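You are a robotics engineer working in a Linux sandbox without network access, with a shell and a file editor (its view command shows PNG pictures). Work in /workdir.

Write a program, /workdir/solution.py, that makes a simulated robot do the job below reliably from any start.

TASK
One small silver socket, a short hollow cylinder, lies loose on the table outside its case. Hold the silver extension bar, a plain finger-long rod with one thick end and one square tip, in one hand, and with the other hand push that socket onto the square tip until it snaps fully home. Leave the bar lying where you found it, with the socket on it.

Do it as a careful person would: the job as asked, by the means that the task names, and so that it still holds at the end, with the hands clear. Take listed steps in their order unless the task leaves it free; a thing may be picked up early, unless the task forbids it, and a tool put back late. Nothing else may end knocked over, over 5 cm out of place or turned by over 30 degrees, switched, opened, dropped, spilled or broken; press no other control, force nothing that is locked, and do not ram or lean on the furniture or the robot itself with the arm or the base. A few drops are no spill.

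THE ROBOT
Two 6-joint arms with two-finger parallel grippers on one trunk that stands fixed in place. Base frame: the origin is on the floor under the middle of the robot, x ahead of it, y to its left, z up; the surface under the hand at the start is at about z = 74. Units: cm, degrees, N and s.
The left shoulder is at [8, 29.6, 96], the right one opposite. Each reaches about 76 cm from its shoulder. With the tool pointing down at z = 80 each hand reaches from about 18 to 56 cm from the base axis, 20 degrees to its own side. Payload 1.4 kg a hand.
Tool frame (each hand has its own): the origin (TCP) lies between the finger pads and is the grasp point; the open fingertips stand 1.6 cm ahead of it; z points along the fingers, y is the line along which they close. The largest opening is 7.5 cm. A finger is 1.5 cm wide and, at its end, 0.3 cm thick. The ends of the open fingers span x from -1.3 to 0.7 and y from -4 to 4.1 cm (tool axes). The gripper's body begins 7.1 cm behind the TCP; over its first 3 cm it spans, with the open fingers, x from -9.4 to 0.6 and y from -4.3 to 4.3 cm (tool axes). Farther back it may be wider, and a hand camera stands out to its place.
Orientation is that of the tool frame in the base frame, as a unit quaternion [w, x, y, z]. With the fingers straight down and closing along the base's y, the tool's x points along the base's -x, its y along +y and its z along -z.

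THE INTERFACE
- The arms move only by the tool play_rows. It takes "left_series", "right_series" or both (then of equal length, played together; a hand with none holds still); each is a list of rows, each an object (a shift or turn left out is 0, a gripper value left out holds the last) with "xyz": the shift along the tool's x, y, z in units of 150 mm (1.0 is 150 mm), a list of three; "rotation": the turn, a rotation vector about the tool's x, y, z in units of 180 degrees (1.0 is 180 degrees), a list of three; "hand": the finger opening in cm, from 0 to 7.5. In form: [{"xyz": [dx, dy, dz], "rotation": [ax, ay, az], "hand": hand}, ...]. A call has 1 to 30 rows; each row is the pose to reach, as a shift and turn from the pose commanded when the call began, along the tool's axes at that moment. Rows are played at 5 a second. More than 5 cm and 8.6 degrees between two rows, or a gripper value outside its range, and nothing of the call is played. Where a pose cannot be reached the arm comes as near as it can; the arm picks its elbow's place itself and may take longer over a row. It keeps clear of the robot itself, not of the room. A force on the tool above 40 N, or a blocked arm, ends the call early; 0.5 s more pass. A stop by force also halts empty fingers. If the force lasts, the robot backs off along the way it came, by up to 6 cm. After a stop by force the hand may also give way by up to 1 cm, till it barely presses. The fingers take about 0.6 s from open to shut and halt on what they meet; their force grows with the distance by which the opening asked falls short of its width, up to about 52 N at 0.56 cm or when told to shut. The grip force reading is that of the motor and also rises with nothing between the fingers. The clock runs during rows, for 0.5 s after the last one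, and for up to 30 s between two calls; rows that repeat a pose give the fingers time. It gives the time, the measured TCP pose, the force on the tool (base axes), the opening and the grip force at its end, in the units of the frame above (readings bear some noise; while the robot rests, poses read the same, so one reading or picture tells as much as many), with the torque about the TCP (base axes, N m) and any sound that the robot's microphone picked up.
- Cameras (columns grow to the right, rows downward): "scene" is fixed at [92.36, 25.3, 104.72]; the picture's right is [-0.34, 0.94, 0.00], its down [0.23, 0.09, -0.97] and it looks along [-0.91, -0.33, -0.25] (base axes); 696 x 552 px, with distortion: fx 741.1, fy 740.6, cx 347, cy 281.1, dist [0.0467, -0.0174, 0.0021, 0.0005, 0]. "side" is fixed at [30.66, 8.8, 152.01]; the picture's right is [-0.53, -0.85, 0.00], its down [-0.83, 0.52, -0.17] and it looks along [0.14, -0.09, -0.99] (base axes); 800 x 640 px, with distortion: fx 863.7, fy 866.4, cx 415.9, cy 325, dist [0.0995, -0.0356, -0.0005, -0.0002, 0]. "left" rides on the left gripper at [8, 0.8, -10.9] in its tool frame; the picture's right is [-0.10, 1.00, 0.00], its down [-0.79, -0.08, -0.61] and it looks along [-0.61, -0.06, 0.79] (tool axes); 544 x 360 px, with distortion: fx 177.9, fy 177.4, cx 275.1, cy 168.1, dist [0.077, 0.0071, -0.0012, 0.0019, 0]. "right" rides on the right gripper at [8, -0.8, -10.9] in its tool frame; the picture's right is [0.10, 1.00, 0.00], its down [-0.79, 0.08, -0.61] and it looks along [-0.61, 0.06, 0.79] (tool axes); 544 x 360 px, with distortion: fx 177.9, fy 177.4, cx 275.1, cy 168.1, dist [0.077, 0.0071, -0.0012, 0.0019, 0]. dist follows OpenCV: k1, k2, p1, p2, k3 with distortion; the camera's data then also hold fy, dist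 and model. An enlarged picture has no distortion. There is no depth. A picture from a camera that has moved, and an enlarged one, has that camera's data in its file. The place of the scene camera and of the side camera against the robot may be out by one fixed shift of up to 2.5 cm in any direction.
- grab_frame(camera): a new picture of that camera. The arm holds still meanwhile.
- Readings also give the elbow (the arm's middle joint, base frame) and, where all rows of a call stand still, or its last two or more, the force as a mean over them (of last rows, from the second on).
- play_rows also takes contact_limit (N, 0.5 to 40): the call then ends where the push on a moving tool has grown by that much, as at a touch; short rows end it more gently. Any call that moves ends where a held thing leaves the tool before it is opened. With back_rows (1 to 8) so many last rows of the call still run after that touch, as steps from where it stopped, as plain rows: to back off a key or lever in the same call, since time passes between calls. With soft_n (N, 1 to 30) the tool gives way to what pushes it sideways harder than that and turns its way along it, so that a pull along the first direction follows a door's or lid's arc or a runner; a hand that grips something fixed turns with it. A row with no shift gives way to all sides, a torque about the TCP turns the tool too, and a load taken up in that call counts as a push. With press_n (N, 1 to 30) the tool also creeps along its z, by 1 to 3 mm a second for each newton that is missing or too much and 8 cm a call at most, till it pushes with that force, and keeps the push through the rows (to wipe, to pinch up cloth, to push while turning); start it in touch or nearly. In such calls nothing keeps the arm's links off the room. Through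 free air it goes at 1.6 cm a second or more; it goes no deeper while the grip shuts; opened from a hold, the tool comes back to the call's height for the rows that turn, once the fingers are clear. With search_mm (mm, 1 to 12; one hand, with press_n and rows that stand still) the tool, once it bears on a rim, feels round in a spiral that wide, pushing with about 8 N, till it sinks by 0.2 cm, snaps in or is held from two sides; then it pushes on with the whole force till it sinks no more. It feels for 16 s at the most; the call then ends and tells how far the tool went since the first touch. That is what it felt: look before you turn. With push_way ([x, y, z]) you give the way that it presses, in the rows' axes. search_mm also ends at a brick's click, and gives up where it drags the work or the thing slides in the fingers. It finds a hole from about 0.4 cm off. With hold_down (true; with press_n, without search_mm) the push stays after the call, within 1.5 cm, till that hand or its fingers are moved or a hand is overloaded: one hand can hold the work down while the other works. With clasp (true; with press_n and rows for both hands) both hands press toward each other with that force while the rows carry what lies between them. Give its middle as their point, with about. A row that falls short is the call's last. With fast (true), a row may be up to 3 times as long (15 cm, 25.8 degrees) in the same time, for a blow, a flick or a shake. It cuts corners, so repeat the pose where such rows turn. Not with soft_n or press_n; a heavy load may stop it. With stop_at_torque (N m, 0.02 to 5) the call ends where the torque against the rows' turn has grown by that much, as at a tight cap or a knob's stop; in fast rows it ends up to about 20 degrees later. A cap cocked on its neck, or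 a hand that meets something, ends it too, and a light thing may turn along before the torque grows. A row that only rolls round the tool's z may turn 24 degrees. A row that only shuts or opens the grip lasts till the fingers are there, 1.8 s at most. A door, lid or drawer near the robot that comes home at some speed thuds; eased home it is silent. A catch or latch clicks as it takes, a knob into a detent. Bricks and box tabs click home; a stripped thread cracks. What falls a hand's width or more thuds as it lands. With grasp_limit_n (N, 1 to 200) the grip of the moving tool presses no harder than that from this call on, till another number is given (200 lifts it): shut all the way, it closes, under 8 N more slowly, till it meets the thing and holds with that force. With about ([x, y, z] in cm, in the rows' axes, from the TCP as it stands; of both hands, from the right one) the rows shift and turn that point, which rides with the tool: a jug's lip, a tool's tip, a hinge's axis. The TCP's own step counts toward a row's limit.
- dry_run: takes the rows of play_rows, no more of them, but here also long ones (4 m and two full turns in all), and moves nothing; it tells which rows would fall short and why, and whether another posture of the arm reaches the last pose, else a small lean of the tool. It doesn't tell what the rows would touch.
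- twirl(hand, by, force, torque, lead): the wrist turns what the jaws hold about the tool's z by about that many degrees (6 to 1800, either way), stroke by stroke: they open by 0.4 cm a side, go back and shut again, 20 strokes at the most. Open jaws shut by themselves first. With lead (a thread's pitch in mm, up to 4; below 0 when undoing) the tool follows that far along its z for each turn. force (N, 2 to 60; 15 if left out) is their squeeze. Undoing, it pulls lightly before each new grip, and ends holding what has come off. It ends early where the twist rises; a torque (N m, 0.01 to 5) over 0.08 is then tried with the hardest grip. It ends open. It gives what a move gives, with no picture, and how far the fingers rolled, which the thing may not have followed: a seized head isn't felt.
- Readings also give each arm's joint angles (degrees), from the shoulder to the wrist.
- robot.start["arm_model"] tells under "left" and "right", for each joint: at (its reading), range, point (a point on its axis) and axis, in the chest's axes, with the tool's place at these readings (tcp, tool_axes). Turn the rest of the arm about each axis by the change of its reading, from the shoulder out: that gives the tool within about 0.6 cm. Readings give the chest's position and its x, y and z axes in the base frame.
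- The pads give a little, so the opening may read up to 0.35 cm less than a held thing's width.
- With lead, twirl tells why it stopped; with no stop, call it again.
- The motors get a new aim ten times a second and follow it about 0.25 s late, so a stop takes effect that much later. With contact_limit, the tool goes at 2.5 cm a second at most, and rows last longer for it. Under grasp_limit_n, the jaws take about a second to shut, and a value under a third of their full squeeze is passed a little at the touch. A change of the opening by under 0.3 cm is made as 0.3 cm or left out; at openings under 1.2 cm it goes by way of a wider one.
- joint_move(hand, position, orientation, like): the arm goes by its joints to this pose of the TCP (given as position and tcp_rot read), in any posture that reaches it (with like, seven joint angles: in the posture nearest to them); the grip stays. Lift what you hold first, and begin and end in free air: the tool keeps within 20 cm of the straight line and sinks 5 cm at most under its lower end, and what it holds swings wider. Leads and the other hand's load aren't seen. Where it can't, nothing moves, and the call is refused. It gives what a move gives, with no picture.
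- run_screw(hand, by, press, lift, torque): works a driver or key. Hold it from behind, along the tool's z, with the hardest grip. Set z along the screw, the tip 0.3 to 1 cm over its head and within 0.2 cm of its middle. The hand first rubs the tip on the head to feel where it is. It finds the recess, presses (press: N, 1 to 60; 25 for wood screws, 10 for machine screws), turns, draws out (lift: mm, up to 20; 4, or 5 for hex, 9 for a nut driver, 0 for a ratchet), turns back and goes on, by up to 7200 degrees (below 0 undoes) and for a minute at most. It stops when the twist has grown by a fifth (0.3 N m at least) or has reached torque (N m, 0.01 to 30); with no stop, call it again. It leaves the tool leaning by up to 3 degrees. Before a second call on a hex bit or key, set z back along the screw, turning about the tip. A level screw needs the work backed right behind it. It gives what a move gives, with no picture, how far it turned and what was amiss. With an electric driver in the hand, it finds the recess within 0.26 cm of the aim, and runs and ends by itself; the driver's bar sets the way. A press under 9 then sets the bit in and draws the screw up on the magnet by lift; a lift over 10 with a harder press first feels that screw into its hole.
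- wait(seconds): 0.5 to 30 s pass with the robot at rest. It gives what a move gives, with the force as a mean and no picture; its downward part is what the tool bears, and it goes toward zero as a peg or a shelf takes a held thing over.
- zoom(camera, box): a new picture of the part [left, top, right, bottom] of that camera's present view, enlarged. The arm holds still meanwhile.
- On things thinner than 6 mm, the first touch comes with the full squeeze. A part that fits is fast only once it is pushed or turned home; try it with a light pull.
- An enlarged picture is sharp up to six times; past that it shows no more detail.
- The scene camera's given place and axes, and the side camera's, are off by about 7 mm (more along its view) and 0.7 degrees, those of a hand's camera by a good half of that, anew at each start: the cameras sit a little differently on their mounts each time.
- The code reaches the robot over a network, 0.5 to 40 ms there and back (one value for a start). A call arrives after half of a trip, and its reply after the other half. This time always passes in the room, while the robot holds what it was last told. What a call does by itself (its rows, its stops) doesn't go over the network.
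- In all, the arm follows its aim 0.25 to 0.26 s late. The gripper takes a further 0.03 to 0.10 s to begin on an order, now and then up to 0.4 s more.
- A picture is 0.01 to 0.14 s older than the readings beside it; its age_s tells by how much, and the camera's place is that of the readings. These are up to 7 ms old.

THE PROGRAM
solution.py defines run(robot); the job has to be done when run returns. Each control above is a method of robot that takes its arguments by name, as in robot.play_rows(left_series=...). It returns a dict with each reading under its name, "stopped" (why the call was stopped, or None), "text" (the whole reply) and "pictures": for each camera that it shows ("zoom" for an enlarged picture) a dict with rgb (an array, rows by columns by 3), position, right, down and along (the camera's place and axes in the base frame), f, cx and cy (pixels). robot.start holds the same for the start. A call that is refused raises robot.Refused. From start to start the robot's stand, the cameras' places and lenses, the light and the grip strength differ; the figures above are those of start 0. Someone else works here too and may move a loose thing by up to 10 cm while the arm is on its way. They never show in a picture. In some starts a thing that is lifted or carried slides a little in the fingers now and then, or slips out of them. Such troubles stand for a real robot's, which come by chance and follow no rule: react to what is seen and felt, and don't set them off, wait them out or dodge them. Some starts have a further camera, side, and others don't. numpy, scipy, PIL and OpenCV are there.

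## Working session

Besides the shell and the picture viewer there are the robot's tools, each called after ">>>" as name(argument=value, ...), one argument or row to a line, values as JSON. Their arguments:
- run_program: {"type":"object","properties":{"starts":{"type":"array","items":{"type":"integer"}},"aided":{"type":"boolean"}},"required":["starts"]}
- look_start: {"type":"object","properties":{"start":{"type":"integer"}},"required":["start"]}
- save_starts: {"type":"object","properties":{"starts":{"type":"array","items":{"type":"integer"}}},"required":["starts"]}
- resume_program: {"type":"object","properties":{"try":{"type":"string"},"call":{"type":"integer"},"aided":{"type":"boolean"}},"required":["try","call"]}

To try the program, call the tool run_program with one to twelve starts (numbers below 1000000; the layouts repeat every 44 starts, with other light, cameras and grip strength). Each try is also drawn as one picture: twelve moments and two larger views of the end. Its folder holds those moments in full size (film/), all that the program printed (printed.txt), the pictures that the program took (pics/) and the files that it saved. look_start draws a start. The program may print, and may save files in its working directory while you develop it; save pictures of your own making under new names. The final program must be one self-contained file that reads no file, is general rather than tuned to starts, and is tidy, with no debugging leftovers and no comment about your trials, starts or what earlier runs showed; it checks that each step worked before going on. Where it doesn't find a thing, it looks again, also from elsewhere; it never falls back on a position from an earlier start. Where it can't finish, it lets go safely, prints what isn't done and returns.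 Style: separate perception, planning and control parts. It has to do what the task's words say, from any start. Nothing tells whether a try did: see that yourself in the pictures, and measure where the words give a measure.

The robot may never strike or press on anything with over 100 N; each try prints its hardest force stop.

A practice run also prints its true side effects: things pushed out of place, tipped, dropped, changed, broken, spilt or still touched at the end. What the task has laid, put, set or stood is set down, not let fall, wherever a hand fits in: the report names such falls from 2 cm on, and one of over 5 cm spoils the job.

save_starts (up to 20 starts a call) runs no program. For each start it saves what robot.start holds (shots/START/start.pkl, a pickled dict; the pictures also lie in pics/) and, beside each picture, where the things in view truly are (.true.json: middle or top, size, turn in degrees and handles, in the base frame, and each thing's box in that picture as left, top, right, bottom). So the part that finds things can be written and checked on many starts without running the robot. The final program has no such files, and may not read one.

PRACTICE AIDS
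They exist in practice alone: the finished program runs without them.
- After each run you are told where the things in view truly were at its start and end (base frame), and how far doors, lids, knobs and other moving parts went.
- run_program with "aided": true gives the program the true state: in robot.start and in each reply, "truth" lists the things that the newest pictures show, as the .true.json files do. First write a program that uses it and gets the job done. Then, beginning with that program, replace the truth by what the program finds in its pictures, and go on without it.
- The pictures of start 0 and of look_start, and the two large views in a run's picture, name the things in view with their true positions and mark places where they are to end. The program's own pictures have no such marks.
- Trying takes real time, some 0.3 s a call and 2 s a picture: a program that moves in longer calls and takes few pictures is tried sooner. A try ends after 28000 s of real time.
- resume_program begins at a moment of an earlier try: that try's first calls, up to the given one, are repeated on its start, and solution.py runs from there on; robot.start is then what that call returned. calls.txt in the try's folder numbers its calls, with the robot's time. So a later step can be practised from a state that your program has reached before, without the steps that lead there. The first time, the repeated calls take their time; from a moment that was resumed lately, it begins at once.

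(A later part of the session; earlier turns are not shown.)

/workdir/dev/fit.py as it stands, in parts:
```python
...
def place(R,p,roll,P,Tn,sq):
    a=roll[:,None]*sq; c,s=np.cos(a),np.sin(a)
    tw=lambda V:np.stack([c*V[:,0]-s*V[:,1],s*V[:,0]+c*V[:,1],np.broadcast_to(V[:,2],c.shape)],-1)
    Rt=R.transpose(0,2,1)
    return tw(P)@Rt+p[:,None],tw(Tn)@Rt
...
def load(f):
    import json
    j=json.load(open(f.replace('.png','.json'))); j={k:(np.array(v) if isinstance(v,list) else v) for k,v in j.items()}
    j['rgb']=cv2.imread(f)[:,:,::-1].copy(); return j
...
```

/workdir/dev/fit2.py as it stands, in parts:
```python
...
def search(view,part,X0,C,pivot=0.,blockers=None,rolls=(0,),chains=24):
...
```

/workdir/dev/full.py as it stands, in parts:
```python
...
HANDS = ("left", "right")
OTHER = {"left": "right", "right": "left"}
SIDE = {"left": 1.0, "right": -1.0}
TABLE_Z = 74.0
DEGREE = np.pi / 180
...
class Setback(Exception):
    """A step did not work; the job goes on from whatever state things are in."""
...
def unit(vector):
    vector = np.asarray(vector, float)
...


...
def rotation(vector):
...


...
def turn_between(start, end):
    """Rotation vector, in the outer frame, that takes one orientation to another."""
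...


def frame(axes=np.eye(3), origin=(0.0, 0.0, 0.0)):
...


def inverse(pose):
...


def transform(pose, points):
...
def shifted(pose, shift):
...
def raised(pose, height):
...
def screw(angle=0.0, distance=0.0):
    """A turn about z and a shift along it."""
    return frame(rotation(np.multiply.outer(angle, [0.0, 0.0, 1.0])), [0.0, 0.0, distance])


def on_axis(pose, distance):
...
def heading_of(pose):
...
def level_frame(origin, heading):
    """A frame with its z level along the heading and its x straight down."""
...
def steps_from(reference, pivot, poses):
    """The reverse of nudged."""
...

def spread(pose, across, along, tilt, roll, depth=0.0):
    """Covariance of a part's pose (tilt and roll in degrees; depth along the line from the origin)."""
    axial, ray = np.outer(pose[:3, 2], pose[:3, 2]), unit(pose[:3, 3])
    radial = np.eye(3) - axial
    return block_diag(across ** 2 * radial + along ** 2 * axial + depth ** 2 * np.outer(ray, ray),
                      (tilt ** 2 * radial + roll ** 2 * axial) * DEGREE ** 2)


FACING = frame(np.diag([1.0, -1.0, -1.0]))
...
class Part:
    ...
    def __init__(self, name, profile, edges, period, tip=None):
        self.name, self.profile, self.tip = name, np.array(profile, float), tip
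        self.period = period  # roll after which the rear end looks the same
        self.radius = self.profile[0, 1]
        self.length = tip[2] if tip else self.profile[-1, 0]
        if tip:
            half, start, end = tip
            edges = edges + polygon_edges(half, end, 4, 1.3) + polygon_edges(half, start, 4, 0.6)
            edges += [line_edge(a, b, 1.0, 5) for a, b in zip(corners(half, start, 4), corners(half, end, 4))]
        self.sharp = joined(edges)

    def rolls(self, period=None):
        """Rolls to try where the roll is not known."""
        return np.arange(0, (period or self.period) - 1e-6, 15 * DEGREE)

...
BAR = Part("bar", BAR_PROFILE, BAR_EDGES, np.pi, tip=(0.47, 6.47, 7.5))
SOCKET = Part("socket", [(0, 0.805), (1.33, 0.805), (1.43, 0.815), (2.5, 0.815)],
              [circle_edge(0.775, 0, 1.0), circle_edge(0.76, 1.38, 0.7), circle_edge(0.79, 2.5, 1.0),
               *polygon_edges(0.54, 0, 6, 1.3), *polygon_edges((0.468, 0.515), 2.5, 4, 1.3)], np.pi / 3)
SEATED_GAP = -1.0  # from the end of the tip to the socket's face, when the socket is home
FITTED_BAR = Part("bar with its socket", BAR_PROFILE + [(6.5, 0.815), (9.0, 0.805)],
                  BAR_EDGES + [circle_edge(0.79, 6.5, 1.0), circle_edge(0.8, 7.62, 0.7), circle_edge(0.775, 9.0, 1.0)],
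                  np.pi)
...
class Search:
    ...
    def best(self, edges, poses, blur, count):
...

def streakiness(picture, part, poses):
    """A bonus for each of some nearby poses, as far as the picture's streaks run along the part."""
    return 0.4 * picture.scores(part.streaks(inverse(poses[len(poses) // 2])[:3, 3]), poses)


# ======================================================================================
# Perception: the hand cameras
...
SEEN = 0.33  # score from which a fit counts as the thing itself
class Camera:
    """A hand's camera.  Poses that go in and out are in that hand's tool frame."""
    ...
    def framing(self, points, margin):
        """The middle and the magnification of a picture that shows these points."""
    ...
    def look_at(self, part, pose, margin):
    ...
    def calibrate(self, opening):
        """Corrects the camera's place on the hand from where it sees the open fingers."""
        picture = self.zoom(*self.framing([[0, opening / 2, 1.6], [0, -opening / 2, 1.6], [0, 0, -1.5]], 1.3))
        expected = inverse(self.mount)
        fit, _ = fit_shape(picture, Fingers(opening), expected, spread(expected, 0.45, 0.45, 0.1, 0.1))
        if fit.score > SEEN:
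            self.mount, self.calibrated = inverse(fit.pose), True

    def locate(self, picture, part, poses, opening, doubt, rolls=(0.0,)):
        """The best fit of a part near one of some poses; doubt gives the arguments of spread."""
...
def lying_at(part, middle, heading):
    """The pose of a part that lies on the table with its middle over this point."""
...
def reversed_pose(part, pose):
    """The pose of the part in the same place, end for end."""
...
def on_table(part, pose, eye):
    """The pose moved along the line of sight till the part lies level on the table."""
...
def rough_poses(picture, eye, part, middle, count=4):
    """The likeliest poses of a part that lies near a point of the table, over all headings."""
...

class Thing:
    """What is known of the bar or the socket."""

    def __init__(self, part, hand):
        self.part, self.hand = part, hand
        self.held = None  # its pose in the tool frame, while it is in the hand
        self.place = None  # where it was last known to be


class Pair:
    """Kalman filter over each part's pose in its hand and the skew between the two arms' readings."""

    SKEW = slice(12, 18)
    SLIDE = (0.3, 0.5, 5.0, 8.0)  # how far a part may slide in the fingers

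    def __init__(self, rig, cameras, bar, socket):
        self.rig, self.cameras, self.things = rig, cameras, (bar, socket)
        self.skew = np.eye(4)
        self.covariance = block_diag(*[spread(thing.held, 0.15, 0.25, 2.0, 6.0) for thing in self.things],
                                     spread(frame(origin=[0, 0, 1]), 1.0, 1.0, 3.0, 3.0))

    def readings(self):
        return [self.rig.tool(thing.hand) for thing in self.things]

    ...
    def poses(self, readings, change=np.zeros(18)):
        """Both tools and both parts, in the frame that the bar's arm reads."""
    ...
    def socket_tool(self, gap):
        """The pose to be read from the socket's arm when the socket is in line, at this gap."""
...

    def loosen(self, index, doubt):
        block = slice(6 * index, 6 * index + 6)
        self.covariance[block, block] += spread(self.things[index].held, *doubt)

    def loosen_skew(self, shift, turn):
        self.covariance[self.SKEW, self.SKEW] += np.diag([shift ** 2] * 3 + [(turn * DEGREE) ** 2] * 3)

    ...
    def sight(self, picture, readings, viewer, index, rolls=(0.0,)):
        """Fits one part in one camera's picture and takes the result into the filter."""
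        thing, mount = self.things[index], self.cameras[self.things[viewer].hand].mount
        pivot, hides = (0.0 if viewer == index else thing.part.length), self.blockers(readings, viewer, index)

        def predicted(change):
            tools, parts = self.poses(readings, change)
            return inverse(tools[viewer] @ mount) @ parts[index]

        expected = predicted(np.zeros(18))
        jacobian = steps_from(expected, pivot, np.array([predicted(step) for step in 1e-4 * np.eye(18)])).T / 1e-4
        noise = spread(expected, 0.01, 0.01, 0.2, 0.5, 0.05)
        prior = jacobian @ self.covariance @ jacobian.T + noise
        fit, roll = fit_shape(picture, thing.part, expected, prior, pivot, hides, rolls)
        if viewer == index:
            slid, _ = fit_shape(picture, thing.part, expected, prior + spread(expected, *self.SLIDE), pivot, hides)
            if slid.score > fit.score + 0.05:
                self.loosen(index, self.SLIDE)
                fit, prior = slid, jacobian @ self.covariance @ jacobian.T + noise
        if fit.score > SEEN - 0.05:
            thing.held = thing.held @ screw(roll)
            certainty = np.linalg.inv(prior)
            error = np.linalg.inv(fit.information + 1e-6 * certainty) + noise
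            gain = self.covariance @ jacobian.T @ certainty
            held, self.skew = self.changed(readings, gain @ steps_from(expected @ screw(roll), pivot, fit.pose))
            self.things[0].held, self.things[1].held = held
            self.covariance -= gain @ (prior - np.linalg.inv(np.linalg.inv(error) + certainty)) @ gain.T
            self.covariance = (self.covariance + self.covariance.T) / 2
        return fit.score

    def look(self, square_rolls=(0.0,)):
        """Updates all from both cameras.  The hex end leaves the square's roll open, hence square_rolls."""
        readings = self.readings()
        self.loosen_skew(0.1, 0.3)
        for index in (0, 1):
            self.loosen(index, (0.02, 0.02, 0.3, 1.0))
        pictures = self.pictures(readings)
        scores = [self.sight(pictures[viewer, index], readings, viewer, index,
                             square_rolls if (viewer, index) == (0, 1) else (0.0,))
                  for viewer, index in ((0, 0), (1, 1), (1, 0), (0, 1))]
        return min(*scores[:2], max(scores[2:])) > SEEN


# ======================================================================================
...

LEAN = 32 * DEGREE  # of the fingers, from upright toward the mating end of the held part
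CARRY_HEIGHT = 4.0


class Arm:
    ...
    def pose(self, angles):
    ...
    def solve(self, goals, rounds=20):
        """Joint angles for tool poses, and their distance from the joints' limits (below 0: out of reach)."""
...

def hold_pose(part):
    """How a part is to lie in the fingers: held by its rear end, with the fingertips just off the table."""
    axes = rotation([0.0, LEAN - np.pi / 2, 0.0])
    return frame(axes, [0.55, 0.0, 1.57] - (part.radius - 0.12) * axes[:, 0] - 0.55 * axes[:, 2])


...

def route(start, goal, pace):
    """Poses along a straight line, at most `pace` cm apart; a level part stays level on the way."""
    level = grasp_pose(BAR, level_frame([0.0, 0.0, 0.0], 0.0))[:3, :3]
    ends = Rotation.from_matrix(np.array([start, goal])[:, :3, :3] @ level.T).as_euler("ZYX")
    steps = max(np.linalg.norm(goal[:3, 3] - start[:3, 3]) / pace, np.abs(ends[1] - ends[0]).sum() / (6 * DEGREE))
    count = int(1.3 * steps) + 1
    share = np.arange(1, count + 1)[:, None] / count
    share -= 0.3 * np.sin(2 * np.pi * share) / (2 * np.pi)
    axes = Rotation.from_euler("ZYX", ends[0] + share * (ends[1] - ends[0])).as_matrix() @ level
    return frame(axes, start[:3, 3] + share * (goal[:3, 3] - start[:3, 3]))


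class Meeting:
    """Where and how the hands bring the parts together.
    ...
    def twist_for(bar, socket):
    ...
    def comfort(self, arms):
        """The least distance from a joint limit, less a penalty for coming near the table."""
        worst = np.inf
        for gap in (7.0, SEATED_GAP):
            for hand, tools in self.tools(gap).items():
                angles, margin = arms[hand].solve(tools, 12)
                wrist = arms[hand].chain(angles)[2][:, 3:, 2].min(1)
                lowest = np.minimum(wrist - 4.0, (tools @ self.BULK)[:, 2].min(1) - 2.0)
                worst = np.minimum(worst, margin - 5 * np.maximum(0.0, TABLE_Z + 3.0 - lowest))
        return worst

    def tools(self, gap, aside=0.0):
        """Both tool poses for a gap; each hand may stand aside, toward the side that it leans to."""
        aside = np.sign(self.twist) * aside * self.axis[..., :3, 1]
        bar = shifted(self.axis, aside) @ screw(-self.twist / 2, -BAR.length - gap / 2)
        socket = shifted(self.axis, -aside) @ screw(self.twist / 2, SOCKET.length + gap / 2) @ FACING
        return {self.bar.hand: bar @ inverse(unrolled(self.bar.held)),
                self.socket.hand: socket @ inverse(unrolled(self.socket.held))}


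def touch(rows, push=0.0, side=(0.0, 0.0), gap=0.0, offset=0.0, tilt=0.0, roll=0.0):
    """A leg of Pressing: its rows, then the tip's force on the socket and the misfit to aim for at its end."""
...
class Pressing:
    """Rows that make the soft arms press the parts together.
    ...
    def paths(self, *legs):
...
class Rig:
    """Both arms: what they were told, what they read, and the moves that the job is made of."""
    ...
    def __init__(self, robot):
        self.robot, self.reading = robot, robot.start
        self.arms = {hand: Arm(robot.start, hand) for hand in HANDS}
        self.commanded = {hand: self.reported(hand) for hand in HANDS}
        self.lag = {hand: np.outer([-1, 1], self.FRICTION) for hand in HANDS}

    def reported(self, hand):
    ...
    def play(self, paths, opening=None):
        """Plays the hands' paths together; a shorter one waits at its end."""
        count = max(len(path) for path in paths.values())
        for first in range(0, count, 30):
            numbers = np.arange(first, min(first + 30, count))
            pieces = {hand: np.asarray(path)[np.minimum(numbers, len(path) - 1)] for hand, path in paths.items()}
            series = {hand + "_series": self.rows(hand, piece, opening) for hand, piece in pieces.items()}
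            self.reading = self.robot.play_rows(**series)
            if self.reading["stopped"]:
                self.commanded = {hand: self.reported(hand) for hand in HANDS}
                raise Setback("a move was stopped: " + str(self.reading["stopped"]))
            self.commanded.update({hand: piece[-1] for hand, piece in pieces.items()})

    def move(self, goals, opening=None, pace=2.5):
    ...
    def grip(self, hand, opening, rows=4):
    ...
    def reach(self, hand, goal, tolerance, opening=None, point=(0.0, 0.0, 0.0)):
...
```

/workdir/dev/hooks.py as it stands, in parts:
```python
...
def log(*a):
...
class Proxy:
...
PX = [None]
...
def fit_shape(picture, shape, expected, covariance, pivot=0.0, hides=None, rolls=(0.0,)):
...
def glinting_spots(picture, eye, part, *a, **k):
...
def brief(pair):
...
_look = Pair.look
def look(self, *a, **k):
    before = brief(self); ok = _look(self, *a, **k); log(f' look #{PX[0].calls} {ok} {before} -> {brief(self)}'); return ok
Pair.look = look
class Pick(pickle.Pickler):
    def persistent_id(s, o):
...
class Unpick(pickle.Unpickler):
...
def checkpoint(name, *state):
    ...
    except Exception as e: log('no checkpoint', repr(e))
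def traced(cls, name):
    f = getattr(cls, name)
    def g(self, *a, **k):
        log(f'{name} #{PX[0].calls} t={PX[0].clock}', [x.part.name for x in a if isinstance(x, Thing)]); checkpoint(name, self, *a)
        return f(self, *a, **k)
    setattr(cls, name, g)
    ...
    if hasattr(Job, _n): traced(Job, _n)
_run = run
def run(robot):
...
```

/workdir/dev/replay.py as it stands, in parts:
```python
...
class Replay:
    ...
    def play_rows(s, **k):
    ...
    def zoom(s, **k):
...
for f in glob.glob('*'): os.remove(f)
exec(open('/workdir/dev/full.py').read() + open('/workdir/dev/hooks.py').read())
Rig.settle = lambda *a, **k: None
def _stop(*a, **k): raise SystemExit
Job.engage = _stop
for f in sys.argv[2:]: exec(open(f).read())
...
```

```bash
cd /workdir; python3 - <<'E'
def sub(f,a,b):
    s=open(f).read(); assert a in s,(f,a[:60]); open(f,'w').write(s.replace(a,b))
def between(f,a,b,new):
    s=open(f).read(); i=s.index(a); j=s.index(b,i) if b else len(s); open(f,'w').write(s[:i]+new+s[j:])
# ---- geometry
sub('src/a_geometry.py','''def spread(pose''','''def apart(pose, other, lever):
    """How far two poses differ, with a turn counted by what it does at a lever."""
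    return np.linalg.norm(pose[:3, 3] - other[:3, 3]) + lever * np.linalg.norm(turn_between(pose, other))


def spread(pose''')
sub('src/b_shapes.py','''    def rolls(self, period=None):
        """Rolls to try where the roll is not known."""
        return np.arange(0, (period or self.period) - 1e-6, 15 * DEGREE)''','''    def rolls(self):
        """Rolls to try where the roll is not known."""
        return np.arange(0, self.period - 1e-6, 15 * DEGREE)''')
sub('src/b_shapes.py','self.period = period  # roll after which the rear end looks the same','self.period = period  # roll within which either end shows all its looks')
sub('src/b_shapes.py','2.5, 4, 1.3)], np.pi / 3)','2.5, 4, 1.3)], np.pi / 2)')
sub('src/b_shapes.py','SEATED_GAP = -1.0','HEX_ROLLS = np.arange(3) * np.pi / 3  # the hex end leaves these open for the square end\nSEATED_GAP = -1.0')
sub('src/c_fit.py','\n\n\n\n\ndef streakiness','\n\n\ndef streakiness')
# ---- pair
between('src/f_pair.py','class Thing:','    def readings','''class Thing:
    """What is known of the bar or the socket."""

    def __init__(self, part, hand):
        self.part, self.hand = part, hand
        self.held = None  # its pose in the tool frame, while it is in the hand
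        self.hold = None  # which of the planned holds that is, unless it has slid far from it
        self.place = None  # where it was last known to be


class Pair:
    """Kalman filter over each part's pose in its hand and the skew between the two arms' readings."""

    SKEW = slice(12, 18)

    def __init__(self, rig, cameras, bar, socket):
        self.rig, self.cameras, self.things = rig, cameras, (bar, socket)
        self.skew, self.sightings = np.eye(4), 0
        self.covariance = block_diag(*[spread(thing.held, 0.15, 0.25, 2.0, 6.0) for thing in self.things],
                                     np.zeros((6, 6)))
        self.loosen_skew(1.5, 3.0)

''')
between('src/f_pair.py','    def loosen(self','    def loosen_skew','''    def sliding(self, index):
        """The covariance of a part's sliding between the flat pads."""
        block, covariance = slice(6 * index, 6 * index + 6), np.zeros((18, 18))
        covariance[block, block] = np.diag(np.square([0.4, 0.0, 0.4, 0.0, 6 * DEGREE, 0.0]))
        covariance[block, block] += spread(self.things[index].held, 0.03, 0.03, 0.5, 8.0)
        return covariance

''')
between('src/f_pair.py','        if viewer == index:\n            slid','        if fit.score > SEEN - 0.05:','''        if viewer == index:
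            loose = prior + jacobian @ self.sliding(index) @ jacobian.T
            slid, _ = fit_shape(picture, thing.part, expected, loose, pivot, hides)
            if slid.score > fit.score + 0.1:
                self.covariance += self.sliding(index)
                fit, prior = slid, loose
''')
sub('src/f_pair.py','        if fit.score > SEEN - 0.05:','        if fit.score > SEEN:')
sub('src/f_pair.py','        return fit.score\n','        return fit.score > SEEN\n')
between('src/f_pair.py','    def look(self',None,'''    def look(self, square_rolls=(0.0,)):
        """Updates all from both cameras, till each has seen both parts."""
        for _ in range(3):
            readings = self.readings()
            self.covariance += (self.sliding(0) + self.sliding(1)) / 300
            pictures = self.pictures(readings)
            if all([self.sight(pictures[viewer, index], readings, viewer, index,
                               square_rolls if (viewer, index) == (0, 1) else (0.0,))
                    for viewer, index in ((0, 0), (1, 1), (1, 0), (0, 1))]):
                return
            self.loosen_skew(0.5, 1.5)
        raise Setback("the two parts are not both seen from both hands")
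''')
sub('src/f_pair.py','self.skew, self.sightings = np.eye(4), 0','self.skew = np.eye(4)')
# ---- planning
sub('src/g_plan.py','''LEAN = 32 * DEGREE  # of the fingers, from upright toward the mating end of the held part
CARRY_HEIGHT = 4.0
''','''CARRY_HEIGHT = 4.0  # low, so that a part that slips does not fall far

# How far the fingers lean toward the part's mating end, and how the hand is turned about the fingers.
# The working hold is for the pressing; the upright ones reach a part whichever way it points.
Hold = namedtuple("Hold", "lean turn")
WORKING_HOLD = Hold(32 * DEGREE, 0.0)
HOLDS = (WORKING_HOLD, Hold(0.0, 0.0), Hold(0.0, np.pi))
''')
between('src/g_plan.py','def hold_pose','def route','''def hold_pose(part, hold=WORKING_HOLD):
    """How a part is to lie in the fingers: held by its rear end, with the fingertips just off the table."""
    axes = rotation([0.0, hold.lean - np.pi / 2, 0.0])
    return screw(hold.turn) @ frame(axes, [0.55, 0.0, 1.57] - (part.radius - 0.12) * axes[:, 0] - 0.55 * axes[:, 2])


def upright(pose):
    """The pose rolled about its own axis till its x points down."""
    return pose @ screw(np.arctan2(-pose[..., 2, 1], -pose[..., 2, 0]))


def roll_in_hand(held):
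    return np.arctan2(-held[2, 1], held[2, 0])


def unrolled(held):
    return held @ screw(-roll_in_hand(held))


def grasp_pose(part, lying, hold=WORKING_HOLD):
    return upright(lying) @ inverse(hold_pose(part, hold))


def reaching_hold(arm, part, lying, wanted):
    """The wanted hold if the arm reaches it, or else the one that it reaches best."""
    margins = [arm.solve(grasp_pose(part, lying, hold))[1] for hold in HOLDS]
    return wanted if margins[HOLDS.index(wanted)] > 8.0 else HOLDS[np.argmax(margins)]


def handy_place(arm, thing, wanted):
    """A pose on the free table near the robot, where a part can be laid and taken anew with the wanted hold."""
    places = np.array([lying_at(thing.part, [38.0, 8.0 * SIDE[thing.hand]], heading)
                       for heading in np.arange(24) * np.pi / 12])
    margins = [arm.solve(places @ inverse(held))[1] for held in (unrolled(thing.held), hold_pose(thing.part, wanted))]
    return places[np.minimum(*margins).argmax()]


def waiting_pose(hand, height):
    """A tool pose to the hand's own side, clear of the other arm's work."""
    return grasp_pose(BAR, level_frame([34.0, 26.0 * SIDE[hand], TABLE_Z + 0.8 + height], -SIDE[hand] * 60 * DEGREE))


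def lookouts(arm, place):
    """Tool poses from which a hand's camera sees a part's last place, then the table ahead, near, aside and far."""
    views = [(36, 0, 0, 20), (30, 0, 0, 10), (33, 0, 35, 20), (33, 0, -35, 20), (40, 0, 0, 25)]
    if place is not None:
        way = place[:2, 3] - arm.points[0, :2]
        lean = np.interp(np.linalg.norm(way), [35, 55], [18, 30])
        views.insert(0, (*(place[:2, 3] - (0.7 * lean - 5) * unit(way)), np.arctan2(way[1], way[0]) / DEGREE, lean))
    for x, y, heading, lean in views:
        yield frame(Rotation.from_euler("ZY", [heading, 180 - lean], degrees=True).as_matrix(), [x, y, TABLE_Z + 24.5])


''')
sub('src/a_geometry.py','''    return frame(rotation(np.multiply.outer(angle, [0.0, 0.0, 1.0])), [0.0, 0.0, distance])''','''    return frame(rotation(np.multiply.outer(angle, [0.0, 0.0, 1.0])), [0.0, 0.0, distance])''')
sub('src/g_plan.py','''        for gap in (7.0, SEATED_GAP):
            for hand, tools in self.tools(gap).items():''','''        for gap, aside in ((5.0, self.ASIDE), (SEATED_GAP, 0.0)):
            for hand, tools in self.tools(gap, aside).items():''')
sub('src/g_plan.py','''    BULK = ''','''    ASIDE = 9.0  # from there each camera sees the other part in full
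    BULK = ''')
between('src/g_plan.py','    def tools(self, gap','        return {self.bar.hand','''    def tools(self, gap, aside=0.0):
        """Both tool poses for a gap; the socket's hand may stand aside, toward the side that it leans to."""
        beside = shifted(self.axis, -np.sign(self.twist) * aside * self.axis[..., :3, 1])
        bar = self.axis @ screw(-self.twist / 2, -BAR.length - gap / 2)
        socket = beside @ screw(self.twist / 2, SOCKET.length + gap / 2) @ FACING
''')
# ---- rig
sub('src/h_rig.py','''        self.robot, self.reading = robot, robot.start
''','''        self.robot, self.reading, self.snapped = robot, robot.start, False
''')
sub('src/h_rig.py','''            self.reading = self.robot.play_rows(**series)
''','''            try:
                self.reading = self.robot.play_rows(**series)
            except self.robot.Refused as refusal:
                raise Setback(f"a move was refused: {refusal}") from refusal
            self.snapped |= "snap" in self.reading["text"]
''')
sub('src/h_rig.py','''raise Setback("a move was stopped: " + str(self.reading["stopped"]))''','''raise Setback(self.reading["stopped"].split(";")[0])''')
s=open('src/h_rig.py').read().rstrip('\n')+'''

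    def lower(self, hand, expected):
        """Lowers the hand by about this much, and on till the table stops it."""
        self.move({hand: raised(self.commanded[hand], -expected)}, pace=0.4)
        for _ in range(6):
            height = self.tool(hand)[2, 3]
            self.move({hand: raised(self.commanded[hand], -0.5)}, pace=0.3)
            if self.tool(hand)[2, 3] > height - 0.2:
                return
'''
open('src/h_rig.py','w').write(s)
E
cat > src/i_job.py <<'E'
# ======================================================================================
# Control: finding, taking and laying down
# ======================================================================================

class Handler:
    """What one hand does with one part."""

    # Height over the grasp, opening, tolerance of the move, and the miss that still lets the hand go on.
    DESCENT = ((9.0, 7.5, 3.0, 4.0), (5.0, 5.5, 0.6, 2.0), (2.5, 4.0, 0.2, 1.0),
               (1.0, 3.4, 0.15, 0.7), (0.3, 3.0, 0.08, 0.5), (0.0, 3.0, 0.08, 0.45))

    def __init__(self, rig, camera, thing):
        self.rig, self.camera, self.thing = rig, camera, thing
        self.hand, self.arm = thing.hand, rig.arms[thing.hand]

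    def rise(self, height, opening=None):
        self.rig.move({self.hand: raised(self.rig.commanded[self.hand], height)}, opening, 1.2)

    def back_off(self, distance):
        """Draws the hand back along the axis of its part."""
        tool = self.rig.commanded[self.hand]
        self.rig.move({self.hand: shifted(tool, -distance * (tool @ hold_pose(self.thing.part))[:3, 2])}, pace=1.2)

    def clear_table(self, height):
        shortfall = TABLE_Z + 1.3 + height - self.rig.commanded[self.hand][2, 3]
        if shortfall > 2.0:
            self.rise(shortfall)

    def stand_by(self):
        height = 14.0 if self.thing.held is None else CARRY_HEIGHT
        goal = waiting_pose(self.hand, height)
        if apart(self.rig.commanded[self.hand], goal, 10.0) > 2.0:
            self.clear_table(min(height, 9.0))
            self.rig.move({self.hand: goal})

    def sight(self, poses, doubt, rolls=(0.0,), part=None):
        """Looks at the part near some poses in one place; gives the best fit, in the base frame."""
        part, tool = part or self.thing.part, self.rig.tool(self.hand)
        picture = self.camera.look_at(part, inverse(tool) @ poses[0], 1.3 + 2 * doubt)
        fit = self.camera.locate(picture, part, inverse(tool) @ poses, self.rig.opening(self.hand),
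                                 (doubt, doubt, min(1.0 + 5 * doubt, 5.0), 6.0), rolls)
        return fit._replace(pose=tool @ fit.pose)

    def candidates(self):
        """Poses at which the part may lie, as seen from one lookout after another."""
        camera, part = self.camera, self.thing.part
        for lookout in lookouts(self.arm, self.thing.place):
            self.clear_table(9.0)
            self.rig.move({self.hand: lookout}, 7.5, 3.5)
            tool, opening = self.rig.tool(self.hand), self.rig.opening(self.hand)
            if not camera.calibrated:
                camera.calibrate(opening)
            eye = tool @ camera.mount
            for spot in glinting_spots(camera.zoom([camera.matrix[0, 2], 0.0], 2.5), eye, part):
                picture = camera.zoom(*camera.framing(transform(inverse(tool), [spot]), part.length / 2 + 1.5))
                fit = camera.locate(picture, part, inverse(tool) @ rough_poses(picture, eye, part, spot),
                                    opening, (0.2, 0.25, 5.0, 10.0, 1.5), part.rolls()[::2])
                if fit.score > SEEN - 0.1:
                    yield on_table(part, tool @ fit.pose, eye)
                    break

    def approach(self, lying, wanted):
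        """Brings the open fingers round the part, looking at each step; tells the hold, or None if the part is lost."""
        rig, part, step = self.rig, self.thing.part, 0
        for _ in range(len(self.DESCENT) + 7):
            height, opening, tolerance, allowed = self.DESCENT[step]
            if step < 2:
                hold = reaching_hold(self.arm, part, lying, wanted)
            before = rig.tool(self.hand)
            rig.reach(self.hand, raised(grasp_pose(part, lying, hold), height), tolerance, opening)
            doubt = min(0.15 + 0.12 * apart(before, rig.tool(self.hand), 10.0), 1.7)
            if step < 2:
                fit = self.sight([lying, reversed_pose(part, lying)], doubt, part.rolls())
            else:
                fit = self.sight([lying], doubt)
            if fit.score < SEEN:
                return None
            lying = self.thing.place = fit.pose
            step += apart(rig.tool(self.hand), raised(grasp_pose(part, lying, hold), height), 4.0) < allowed
            if step == len(self.DESCENT):
                return hold
        return None

    def take(self, wanted):
        """Finds the part and shuts the fingers on it."""
        thing = self.thing
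        thing.hold = next(filter(None, (self.approach(lying, wanted) for lying in self.candidates())), None)
        if thing.hold is None:
            raise Setback(f"the {thing.part.name} was not found within reach")
        roll = roll_in_hand(inverse(self.rig.tool(self.hand)) @ thing.place)
        thing.held = hold_pose(thing.part, thing.hold) @ screw(roll)
        self.rig.grip(self.hand, 0.0, 6)

    def has_lost_it(self):
        """Notes where the held part is, and whether the fingers have shut on nothing."""
        thing = self.thing
        if thing.held is not None:
            thing.place = self.rig.tool(self.hand) @ thing.held
            if self.rig.opening(self.hand) < thing.part.radius:
                thing.held = thing.hold = None
        return thing.held is None

    def check_hold(self):
        """Measures how the part lies in the fingers."""
        thing = self.thing
        if self.has_lost_it():
            raise Setback(f"the {thing.part.name} is not in the fingers")
        fit = self.sight([thing.place], 0.35, np.radians([-15, 0, 15]))
        if fit.score > SEEN:
            thing.held = inverse(self.rig.tool(self.hand)) @ fit.pose
        if fit.score < SEEN or (thing.hold and apart(unrolled(thing.held), hold_pose(thing.part, thing.hold), 2.0) > 1.0):
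            thing.hold = None

    def lay_down(self, lying):
        thing, hand = self.thing, self.hand
        goal = upright(lying) @ inverse(unrolled(thing.held))
        self.clear_table(CARRY_HEIGHT)
        self.rig.move({hand: raised(goal, CARRY_HEIGHT)})
        self.rig.reach(hand, raised(goal, 1.2), 0.15)
        self.rig.lower(hand, 1.2)
        thing.held, thing.hold, thing.place = None, None, lying
        for opening in (1.9, 2.4, 3.2):
            self.rig.grip(hand, opening, 3)
        self.rise(5.5)


# ======================================================================================
# Control: joining the parts
# ======================================================================================

class Joiner:
    """What both hands do together."""

    PRELOAD, OFFSET, TILT = 2.5, 0.32, 8.5  # of the tip as it lands on the socket: N, cm and degrees
    SWEEPS = (((2.3, 0.3), 0.0), ((0.6, 2.3), 0.0), ((2.3, 1.0), 3.0), ((1.0, 2.3), -3.0), ((1.2, 1.2), 0.0))

    def __init__(self, rig, cameras, bar, socket):
        self.rig, self.cameras, self.bar, self.socket = rig, cameras, bar, socket
        self.pair = self.pressing = None

    def meet(self):
        """Brings the hands into each other's view, twisted so that the two squares agree."""
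        rig, bar, socket = self.rig, self.bar, self.socket
        for _ in range(3):
            meeting = Meeting(rig.arms, bar, socket)
            distant = meeting.tools(16.0, meeting.ASIDE)
            for hand in sorted(HANDS, key=lambda hand: SIDE[hand] * rig.commanded[hand][1, 3]):
                rig.move({hand: distant[hand]})
            rig.move(meeting.tools(5.0, meeting.ASIDE))
            self.pair = Pair(rig, self.cameras, bar, socket)
            self.pair.look(HEX_ROLLS)
            if abs(Meeting.twist_for(bar, socket) - meeting.twist) < 10 * DEGREE:
                return
            rig.move(distant)
        raise Setback("the roll of the squares is not clear")

    def line_up(self):
        """Brings the socket's square hole in front of the tip."""
        socket = self.socket
        for gap, tolerance, drift in ((4.0, 0.4, 0.4), (1.5, 0.2, 0.15)):
            self.rig.reach(socket.hand, self.pair.socket_tool(gap), tolerance, point=on_axis(socket.held, SOCKET.length))
            self.pair.loosen_skew(drift, 3 * drift)
            self.pair.look()
        self.pressing = Pressing(self.rig, self.pair)

    def press(self, *legs):
        self.rig.play(self.pressing.paths(*legs))
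        return self.pair.misfit()

    def land(self):
        """Sets the tip down tilted and off centre, so that one corner dips into the hole; gives the gap then read."""
        stance = {"offset": self.OFFSET, "tilt": self.TILT}
        for _ in range(7):
            misfit = self.press(touch(6, gap=1.5, **stance), touch(5, **stance), touch(4, self.PRELOAD, **stance))
            if misfit[:2].min() > 0.09 and misfit[:2].max() < 0.62:
                return misfit[2]
            self.pressing.trim[3:5] += 0.85 * (self.OFFSET - misfit[:2])
        raise Setback("the tip could not be set on the socket")

    def engage(self):
        """Slides the dipped corner to the hole's corner, straightens up, and tries whether the tip goes deeper."""
        rim = self.land()
        misfit = self.press(*[touch(4, self.PRELOAD, side, tilt=self.TILT, roll=roll) for side, roll in self.SWEEPS])
        if np.abs(misfit[:2]).max() < 0.4:
            misfit = self.press(touch(10, 3.5, (1.0, 1.0)), touch(3, 5.0), touch(3, 8.0), touch(1, 8.0))
            if misfit[2] < rim - 0.5 and np.abs(misfit[:2]).max() < 0.45:
                return
        self.press(touch(8, gap=1.5))
        raise Setback("the tip did not find the hole")

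    def press_home(self):
        """Presses till the socket snaps, and tries it with a light pull."""
        for force in (24.0, 30.0):
            pressed = self.press(touch(10, force), touch(4, force), touch(9, self.PRELOAD), touch(2, self.PRELOAD))[2]
            if self.rig.snapped:
                break
        self.rig.snapped = self.press(touch(4, -4.0), touch(1, -4.0))[2] < pressed + 1.3
        if not self.rig.snapped:
            raise Setback("the socket did not snap home")
        self.press(touch(4, 1.0), touch(2))


# ======================================================================================
# Control: the job
# ======================================================================================

class Job:
    TRIES = 16

    def __init__(self, robot):
        self.rig = Rig(robot)
        self.cameras = {hand: Camera(robot, hand, self.rig.reported(hand)) for hand in HANDS}
        self.bar, self.socket = Thing(BAR, "left"), Thing(SOCKET, "right")
        self.handlers = {thing.hand: Handler(self.rig, self.cameras[thing.hand], thing)
                         for thing in (self.bar, self.socket)}
        self.home = self.home_hold = None

    def fetch(self, thing, wanted):
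        """Gets a part into its hand with the wanted hold, by way of a handier place if need be."""
        handler = self.handlers[thing.hand]
        for _ in range(3):
            if thing.hold == wanted:
                return
            self.handlers[OTHER[thing.hand]].stand_by()
            if thing.held is not None:
                handler.lay_down(handy_place(handler.arm, thing, wanted))
            handler.take(wanted)
            if thing is self.bar and self.home is None:
                self.home, self.home_hold = thing.place, thing.hold
            handler.rise(CARRY_HEIGHT)
            handler.check_hold()
        if thing.hold != wanted:
            raise Setback(f"the {thing.part.name} is not held well")

    def join(self):
        self.fetch(self.bar, WORKING_HOLD)
        self.fetch(self.socket, WORKING_HOLD)
        joiner = Joiner(self.rig, self.cameras, self.bar, self.socket)
        joiner.meet()
        joiner.line_up()
        joiner.engage()
        joiner.press_home()

    def take_stock(self):
        """Finds out what the hands hold, leaves a fitted socket to the bar, and takes the hands apart."""
        rig, bar, socket = self.rig, self.bar, self.socket
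        bar_handler, socket_handler = self.handlers[bar.hand], self.handlers[socket.hand]
        bar.part = FITTED_BAR if rig.snapped else BAR
        bar_is_loose, socket_is_loose = bar_handler.has_lost_it(), socket_handler.has_lost_it()
        if rig.snapped and not socket_is_loose:
            if bar_is_loose:
                bar_handler.back_off(4.0)
                bar_handler.stand_by()
                socket_handler.lay_down(lying_at(SOCKET, socket.place[:2, 3], heading_of(socket.place)))
            else:
                socket.held = socket.hold = None
                rig.grip(socket.hand, 4.0, 5)
        if apart(*map(rig.tool, HANDS), 0.0) < 14.0:
            socket_handler.back_off(5.0)
        for handler in self.handlers.values():
            if handler.thing.held is not None:
                handler.check_hold()

    def put_back(self):
        """Lays the bar where it was found, and looks whether it lies there with the socket on it."""
        bar, handler = self.bar, self.handlers[self.bar.hand]
        self.fetch(bar, self.home_hold)
        self.handlers[self.socket.hand].stand_by()
        handler.lay_down(self.home)
        fitted, bare = (handler.sight([self.home], 1.0, BAR.rolls(), part) for part in (FITTED_BAR, BAR))
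        if bare.score > max(fitted.score + 0.05, SEEN):
            self.rig.snapped = False
            raise Setback("the socket has come off the bar")
        if fitted.score < SEEN or apart(upright(fitted.pose), upright(self.home), 5.0) > 2.5:
            raise Setback("the bar does not lie where it was found")

    def let_go(self):
        """Lays down whatever is still held, and takes both hands clear."""
        for thing in (self.socket, self.bar):
            handler = self.handlers[thing.hand]
            if not handler.has_lost_it():
                self.handlers[OTHER[thing.hand]].stand_by()
                at_home = thing is self.bar and thing.hold == self.home_hold
                handler.lay_down(self.home if at_home else handy_place(handler.arm, thing, WORKING_HOLD))
        for handler in self.handlers.values():
            handler.stand_by()

    def work(self):
        self.take_stock()
        if not self.rig.snapped:
            self.join()
            self.take_stock()
        self.put_back()


def persist(steps, tries):
    """Runs the steps till they get through, and tells whether they did."""
    for _ in range(tries):
        try:
            for step in steps:
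                step()
            return True
        except Setback as setback:
            print("Setback:", setback)
    return False


def run(robot):
    job = Job(robot)
    done = persist([job.work], Job.TRIES)
    persist([job.take_stock, job.let_go], 4)
    if done:
        print("The socket is on the bar, and the bar lies where it was found.")
    elif job.rig.snapped:
        print("Not done: the socket is on the bar, but the bar was not seen back in its place.")
    else:
        print("Not done: the socket is not on the bar.")
E
python3 - <<'E'
s=open('/workdir/dev/hooks.py').read()
s=s.replace("""    before = brief(self); ok = _look(self, *a, **k); log(f' look #{PX[0].calls} {ok} {before} -> {brief(self)}'); return ok""","""    before = brief(self)
    try: _look(self, *a, **k)
    finally: log(f' look #{PX[0].calls} {before} -> {brief(self)}')""")
i,j=s.index('def traced'),s.index('_run = run')
s=s[:i]+'''JOB = [None]
_job_init = Job.__init__
def _ji(self, robot): _job_init(self, robot); JOB[0] = self
Job.__init__ = _ji
def traced(cls, name):
    f = getattr(cls, name)
    def g(self, *a, **k):
        log(f'{name} #{PX[0].calls} t={PX[0].clock}', getattr(self, 'hand', '')); checkpoint(name, JOB[0], self, *a)
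        r = f(self, *a, **k)
        if name == 'check_hold' and self.thing.held is not None:
            d = steps_from(hold_pose(self.thing.part), 0, unrolled(self.thing.held)); log('  held', self.hand, d[:3], np.degrees(d[3:]).round(1), 'roll', round(np.degrees(roll_in_hand(self.thing.held))), self.thing.hold)
        return r
    setattr(cls, name, g)
for _c, _ns in ((Handler, 'take check_hold lay_down'), (Joiner, 'meet engage press_home'), (Job, 'take_stock put_back')):
    for _n in _ns.split(): traced(_c, _n)
def print(*a): log('PRINT', f'#{PX[0].calls}', *a); builtins.print(*[str(x)[:90] for x in a])
'''+s[j:]
s=s.replace("PX[0] = Proxy(robot, int(re.search(r'state_(\\d+)', path).group(1))); return Unpick(open('/workdir/runs/' + path, 'rb')).load()","PX[0] = Proxy(robot, int(re.search(r'state_(\\d+)', path).group(1))); st = Unpick(open('/workdir/runs/' + path, 'rb')).load(); JOB[0] = st[0]; return st")
open('/workdir/dev/hooks.py','w').write(s)
s=open('/workdir/dev/replay.py').read().replace('Job.engage','Joiner.engage'); open('/workdir/dev/replay.py','w').write(s)
E
cd /workdir; dev/build.sh hooks.py; python3 -m pyflakes dev/full.py 2>&1 | head; python3 dev/replay.py 028_start14 2>&1 | tail -5; head -30 /tmp/rp/028_start14/log.txt | cut -c1-120
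```

```text
python3.13: No module named pyflakes
Setback: the bar was not found within reach
take_stock #0 t=0 
take #1 t=6.7 left
  fit #3 fingers 0.53 roll 0 d [-0.2   0.11 -0.75] [-0.  0. -0.]
  spots #4 bar [[52.25, -4.25], [48.25, -10.5], [58.0, -22.75]]
  fit #5 bar 0.40 roll 60 d [ 0.04 -0.2   0.46] [ 0.3 -0.7  0.4]
  fit #5 bar 0.56 roll 150 d [-0.11  0.1   0.46] [-4.1 -2.   1.3]
  fit #5 bar 0.51 roll 150 d [-0.06 -0.18  0.21] [ -1.    5.4 -13.4]
  fit #5 bar 0.35 roll 30 d [-0.05  0.1  -1.29] [ 2.1 -3.6  9.2]
  fit #7 bar 0.56 roll 165 d [ 0.69 -0.17 -0.32] [ 1.   2.1 -0.9]
  fit #7 bar 0.41 roll 15 d [ 0.64  0.05 -1.12] [ 5.4  1.5 -0.6]
  fit #9 bar 0.67 roll 0 d [-0.2   0.16 -0.16] [-0.1 -0.5 -0.9]
  fit #9 bar 0.36 roll 0 d [-0.21  0.28 -0.52] [-0.9 -0.6 -0.7]
  fit #11 bar 0.72 roll 0 d [-0.13  0.02  0.03] [0.1 0.4 0.9]
  fit #11 bar 0.36 roll 0 d [-0.15  0.02 -0.12] [0.5 0.8 0.8]
  fit #13 bar 0.72 roll 0 d [-0.11 -0.06  0.15] [ 0.2 -0.1  0.3]
  fit #13 bar 0.34 roll 90 d [-0.12 -0.06 -0.01] [0.6 0.2 0. ]
  fit #15 bar 0.72 roll 0 d [0.03 0.06 0.07] [-0.1 -0.1  0. ]
  fit #15 bar 0.36 roll 90 d [ 0.02  0.07 -0.04] [ 0.2  0.3 -0.2]
  fit #17 bar 0.66 roll 15 d [-0.85  0.97 -0.44] [ 0.8 -1.5 -6.6]
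  fit #17 bar 0.49 roll 75 d [-0.77  0.8  -0.24] [ 3.4  0.8 -6.9]
  fit #19 bar 0.10 roll 15 d [-3.74 -1.58  0.09] [ 6.2 -0.8 -0.5]
  fit #19 bar 0.14 roll 165 d [ 5.65 -0.18 -0.19] [ 2.7  0.9 -5. ]
  spots #22 bar [[27.75, 17.75]]
  fit #23 bar 0.09 roll 30 d [-0.71  0.1   1.9 ] [ 5.3 -2.  -6.8]
  fit #23 bar 0.08 roll 30 d [ 0.54  0.3  -1.22] [-1.7  2.5  7.2]
  fit #23 bar 0.02 roll 60 d [-0.14  0.07  0.31] [-1.5 -1.6  0.5]
  fit #23 bar 0.02 roll 60 d [ 0.13  0.   -0.11] [-0.7 -0.9  0.5]
  spots #25 bar []
  spots #27 bar []
  spots #29 bar [[36.75, 20.75]]
```

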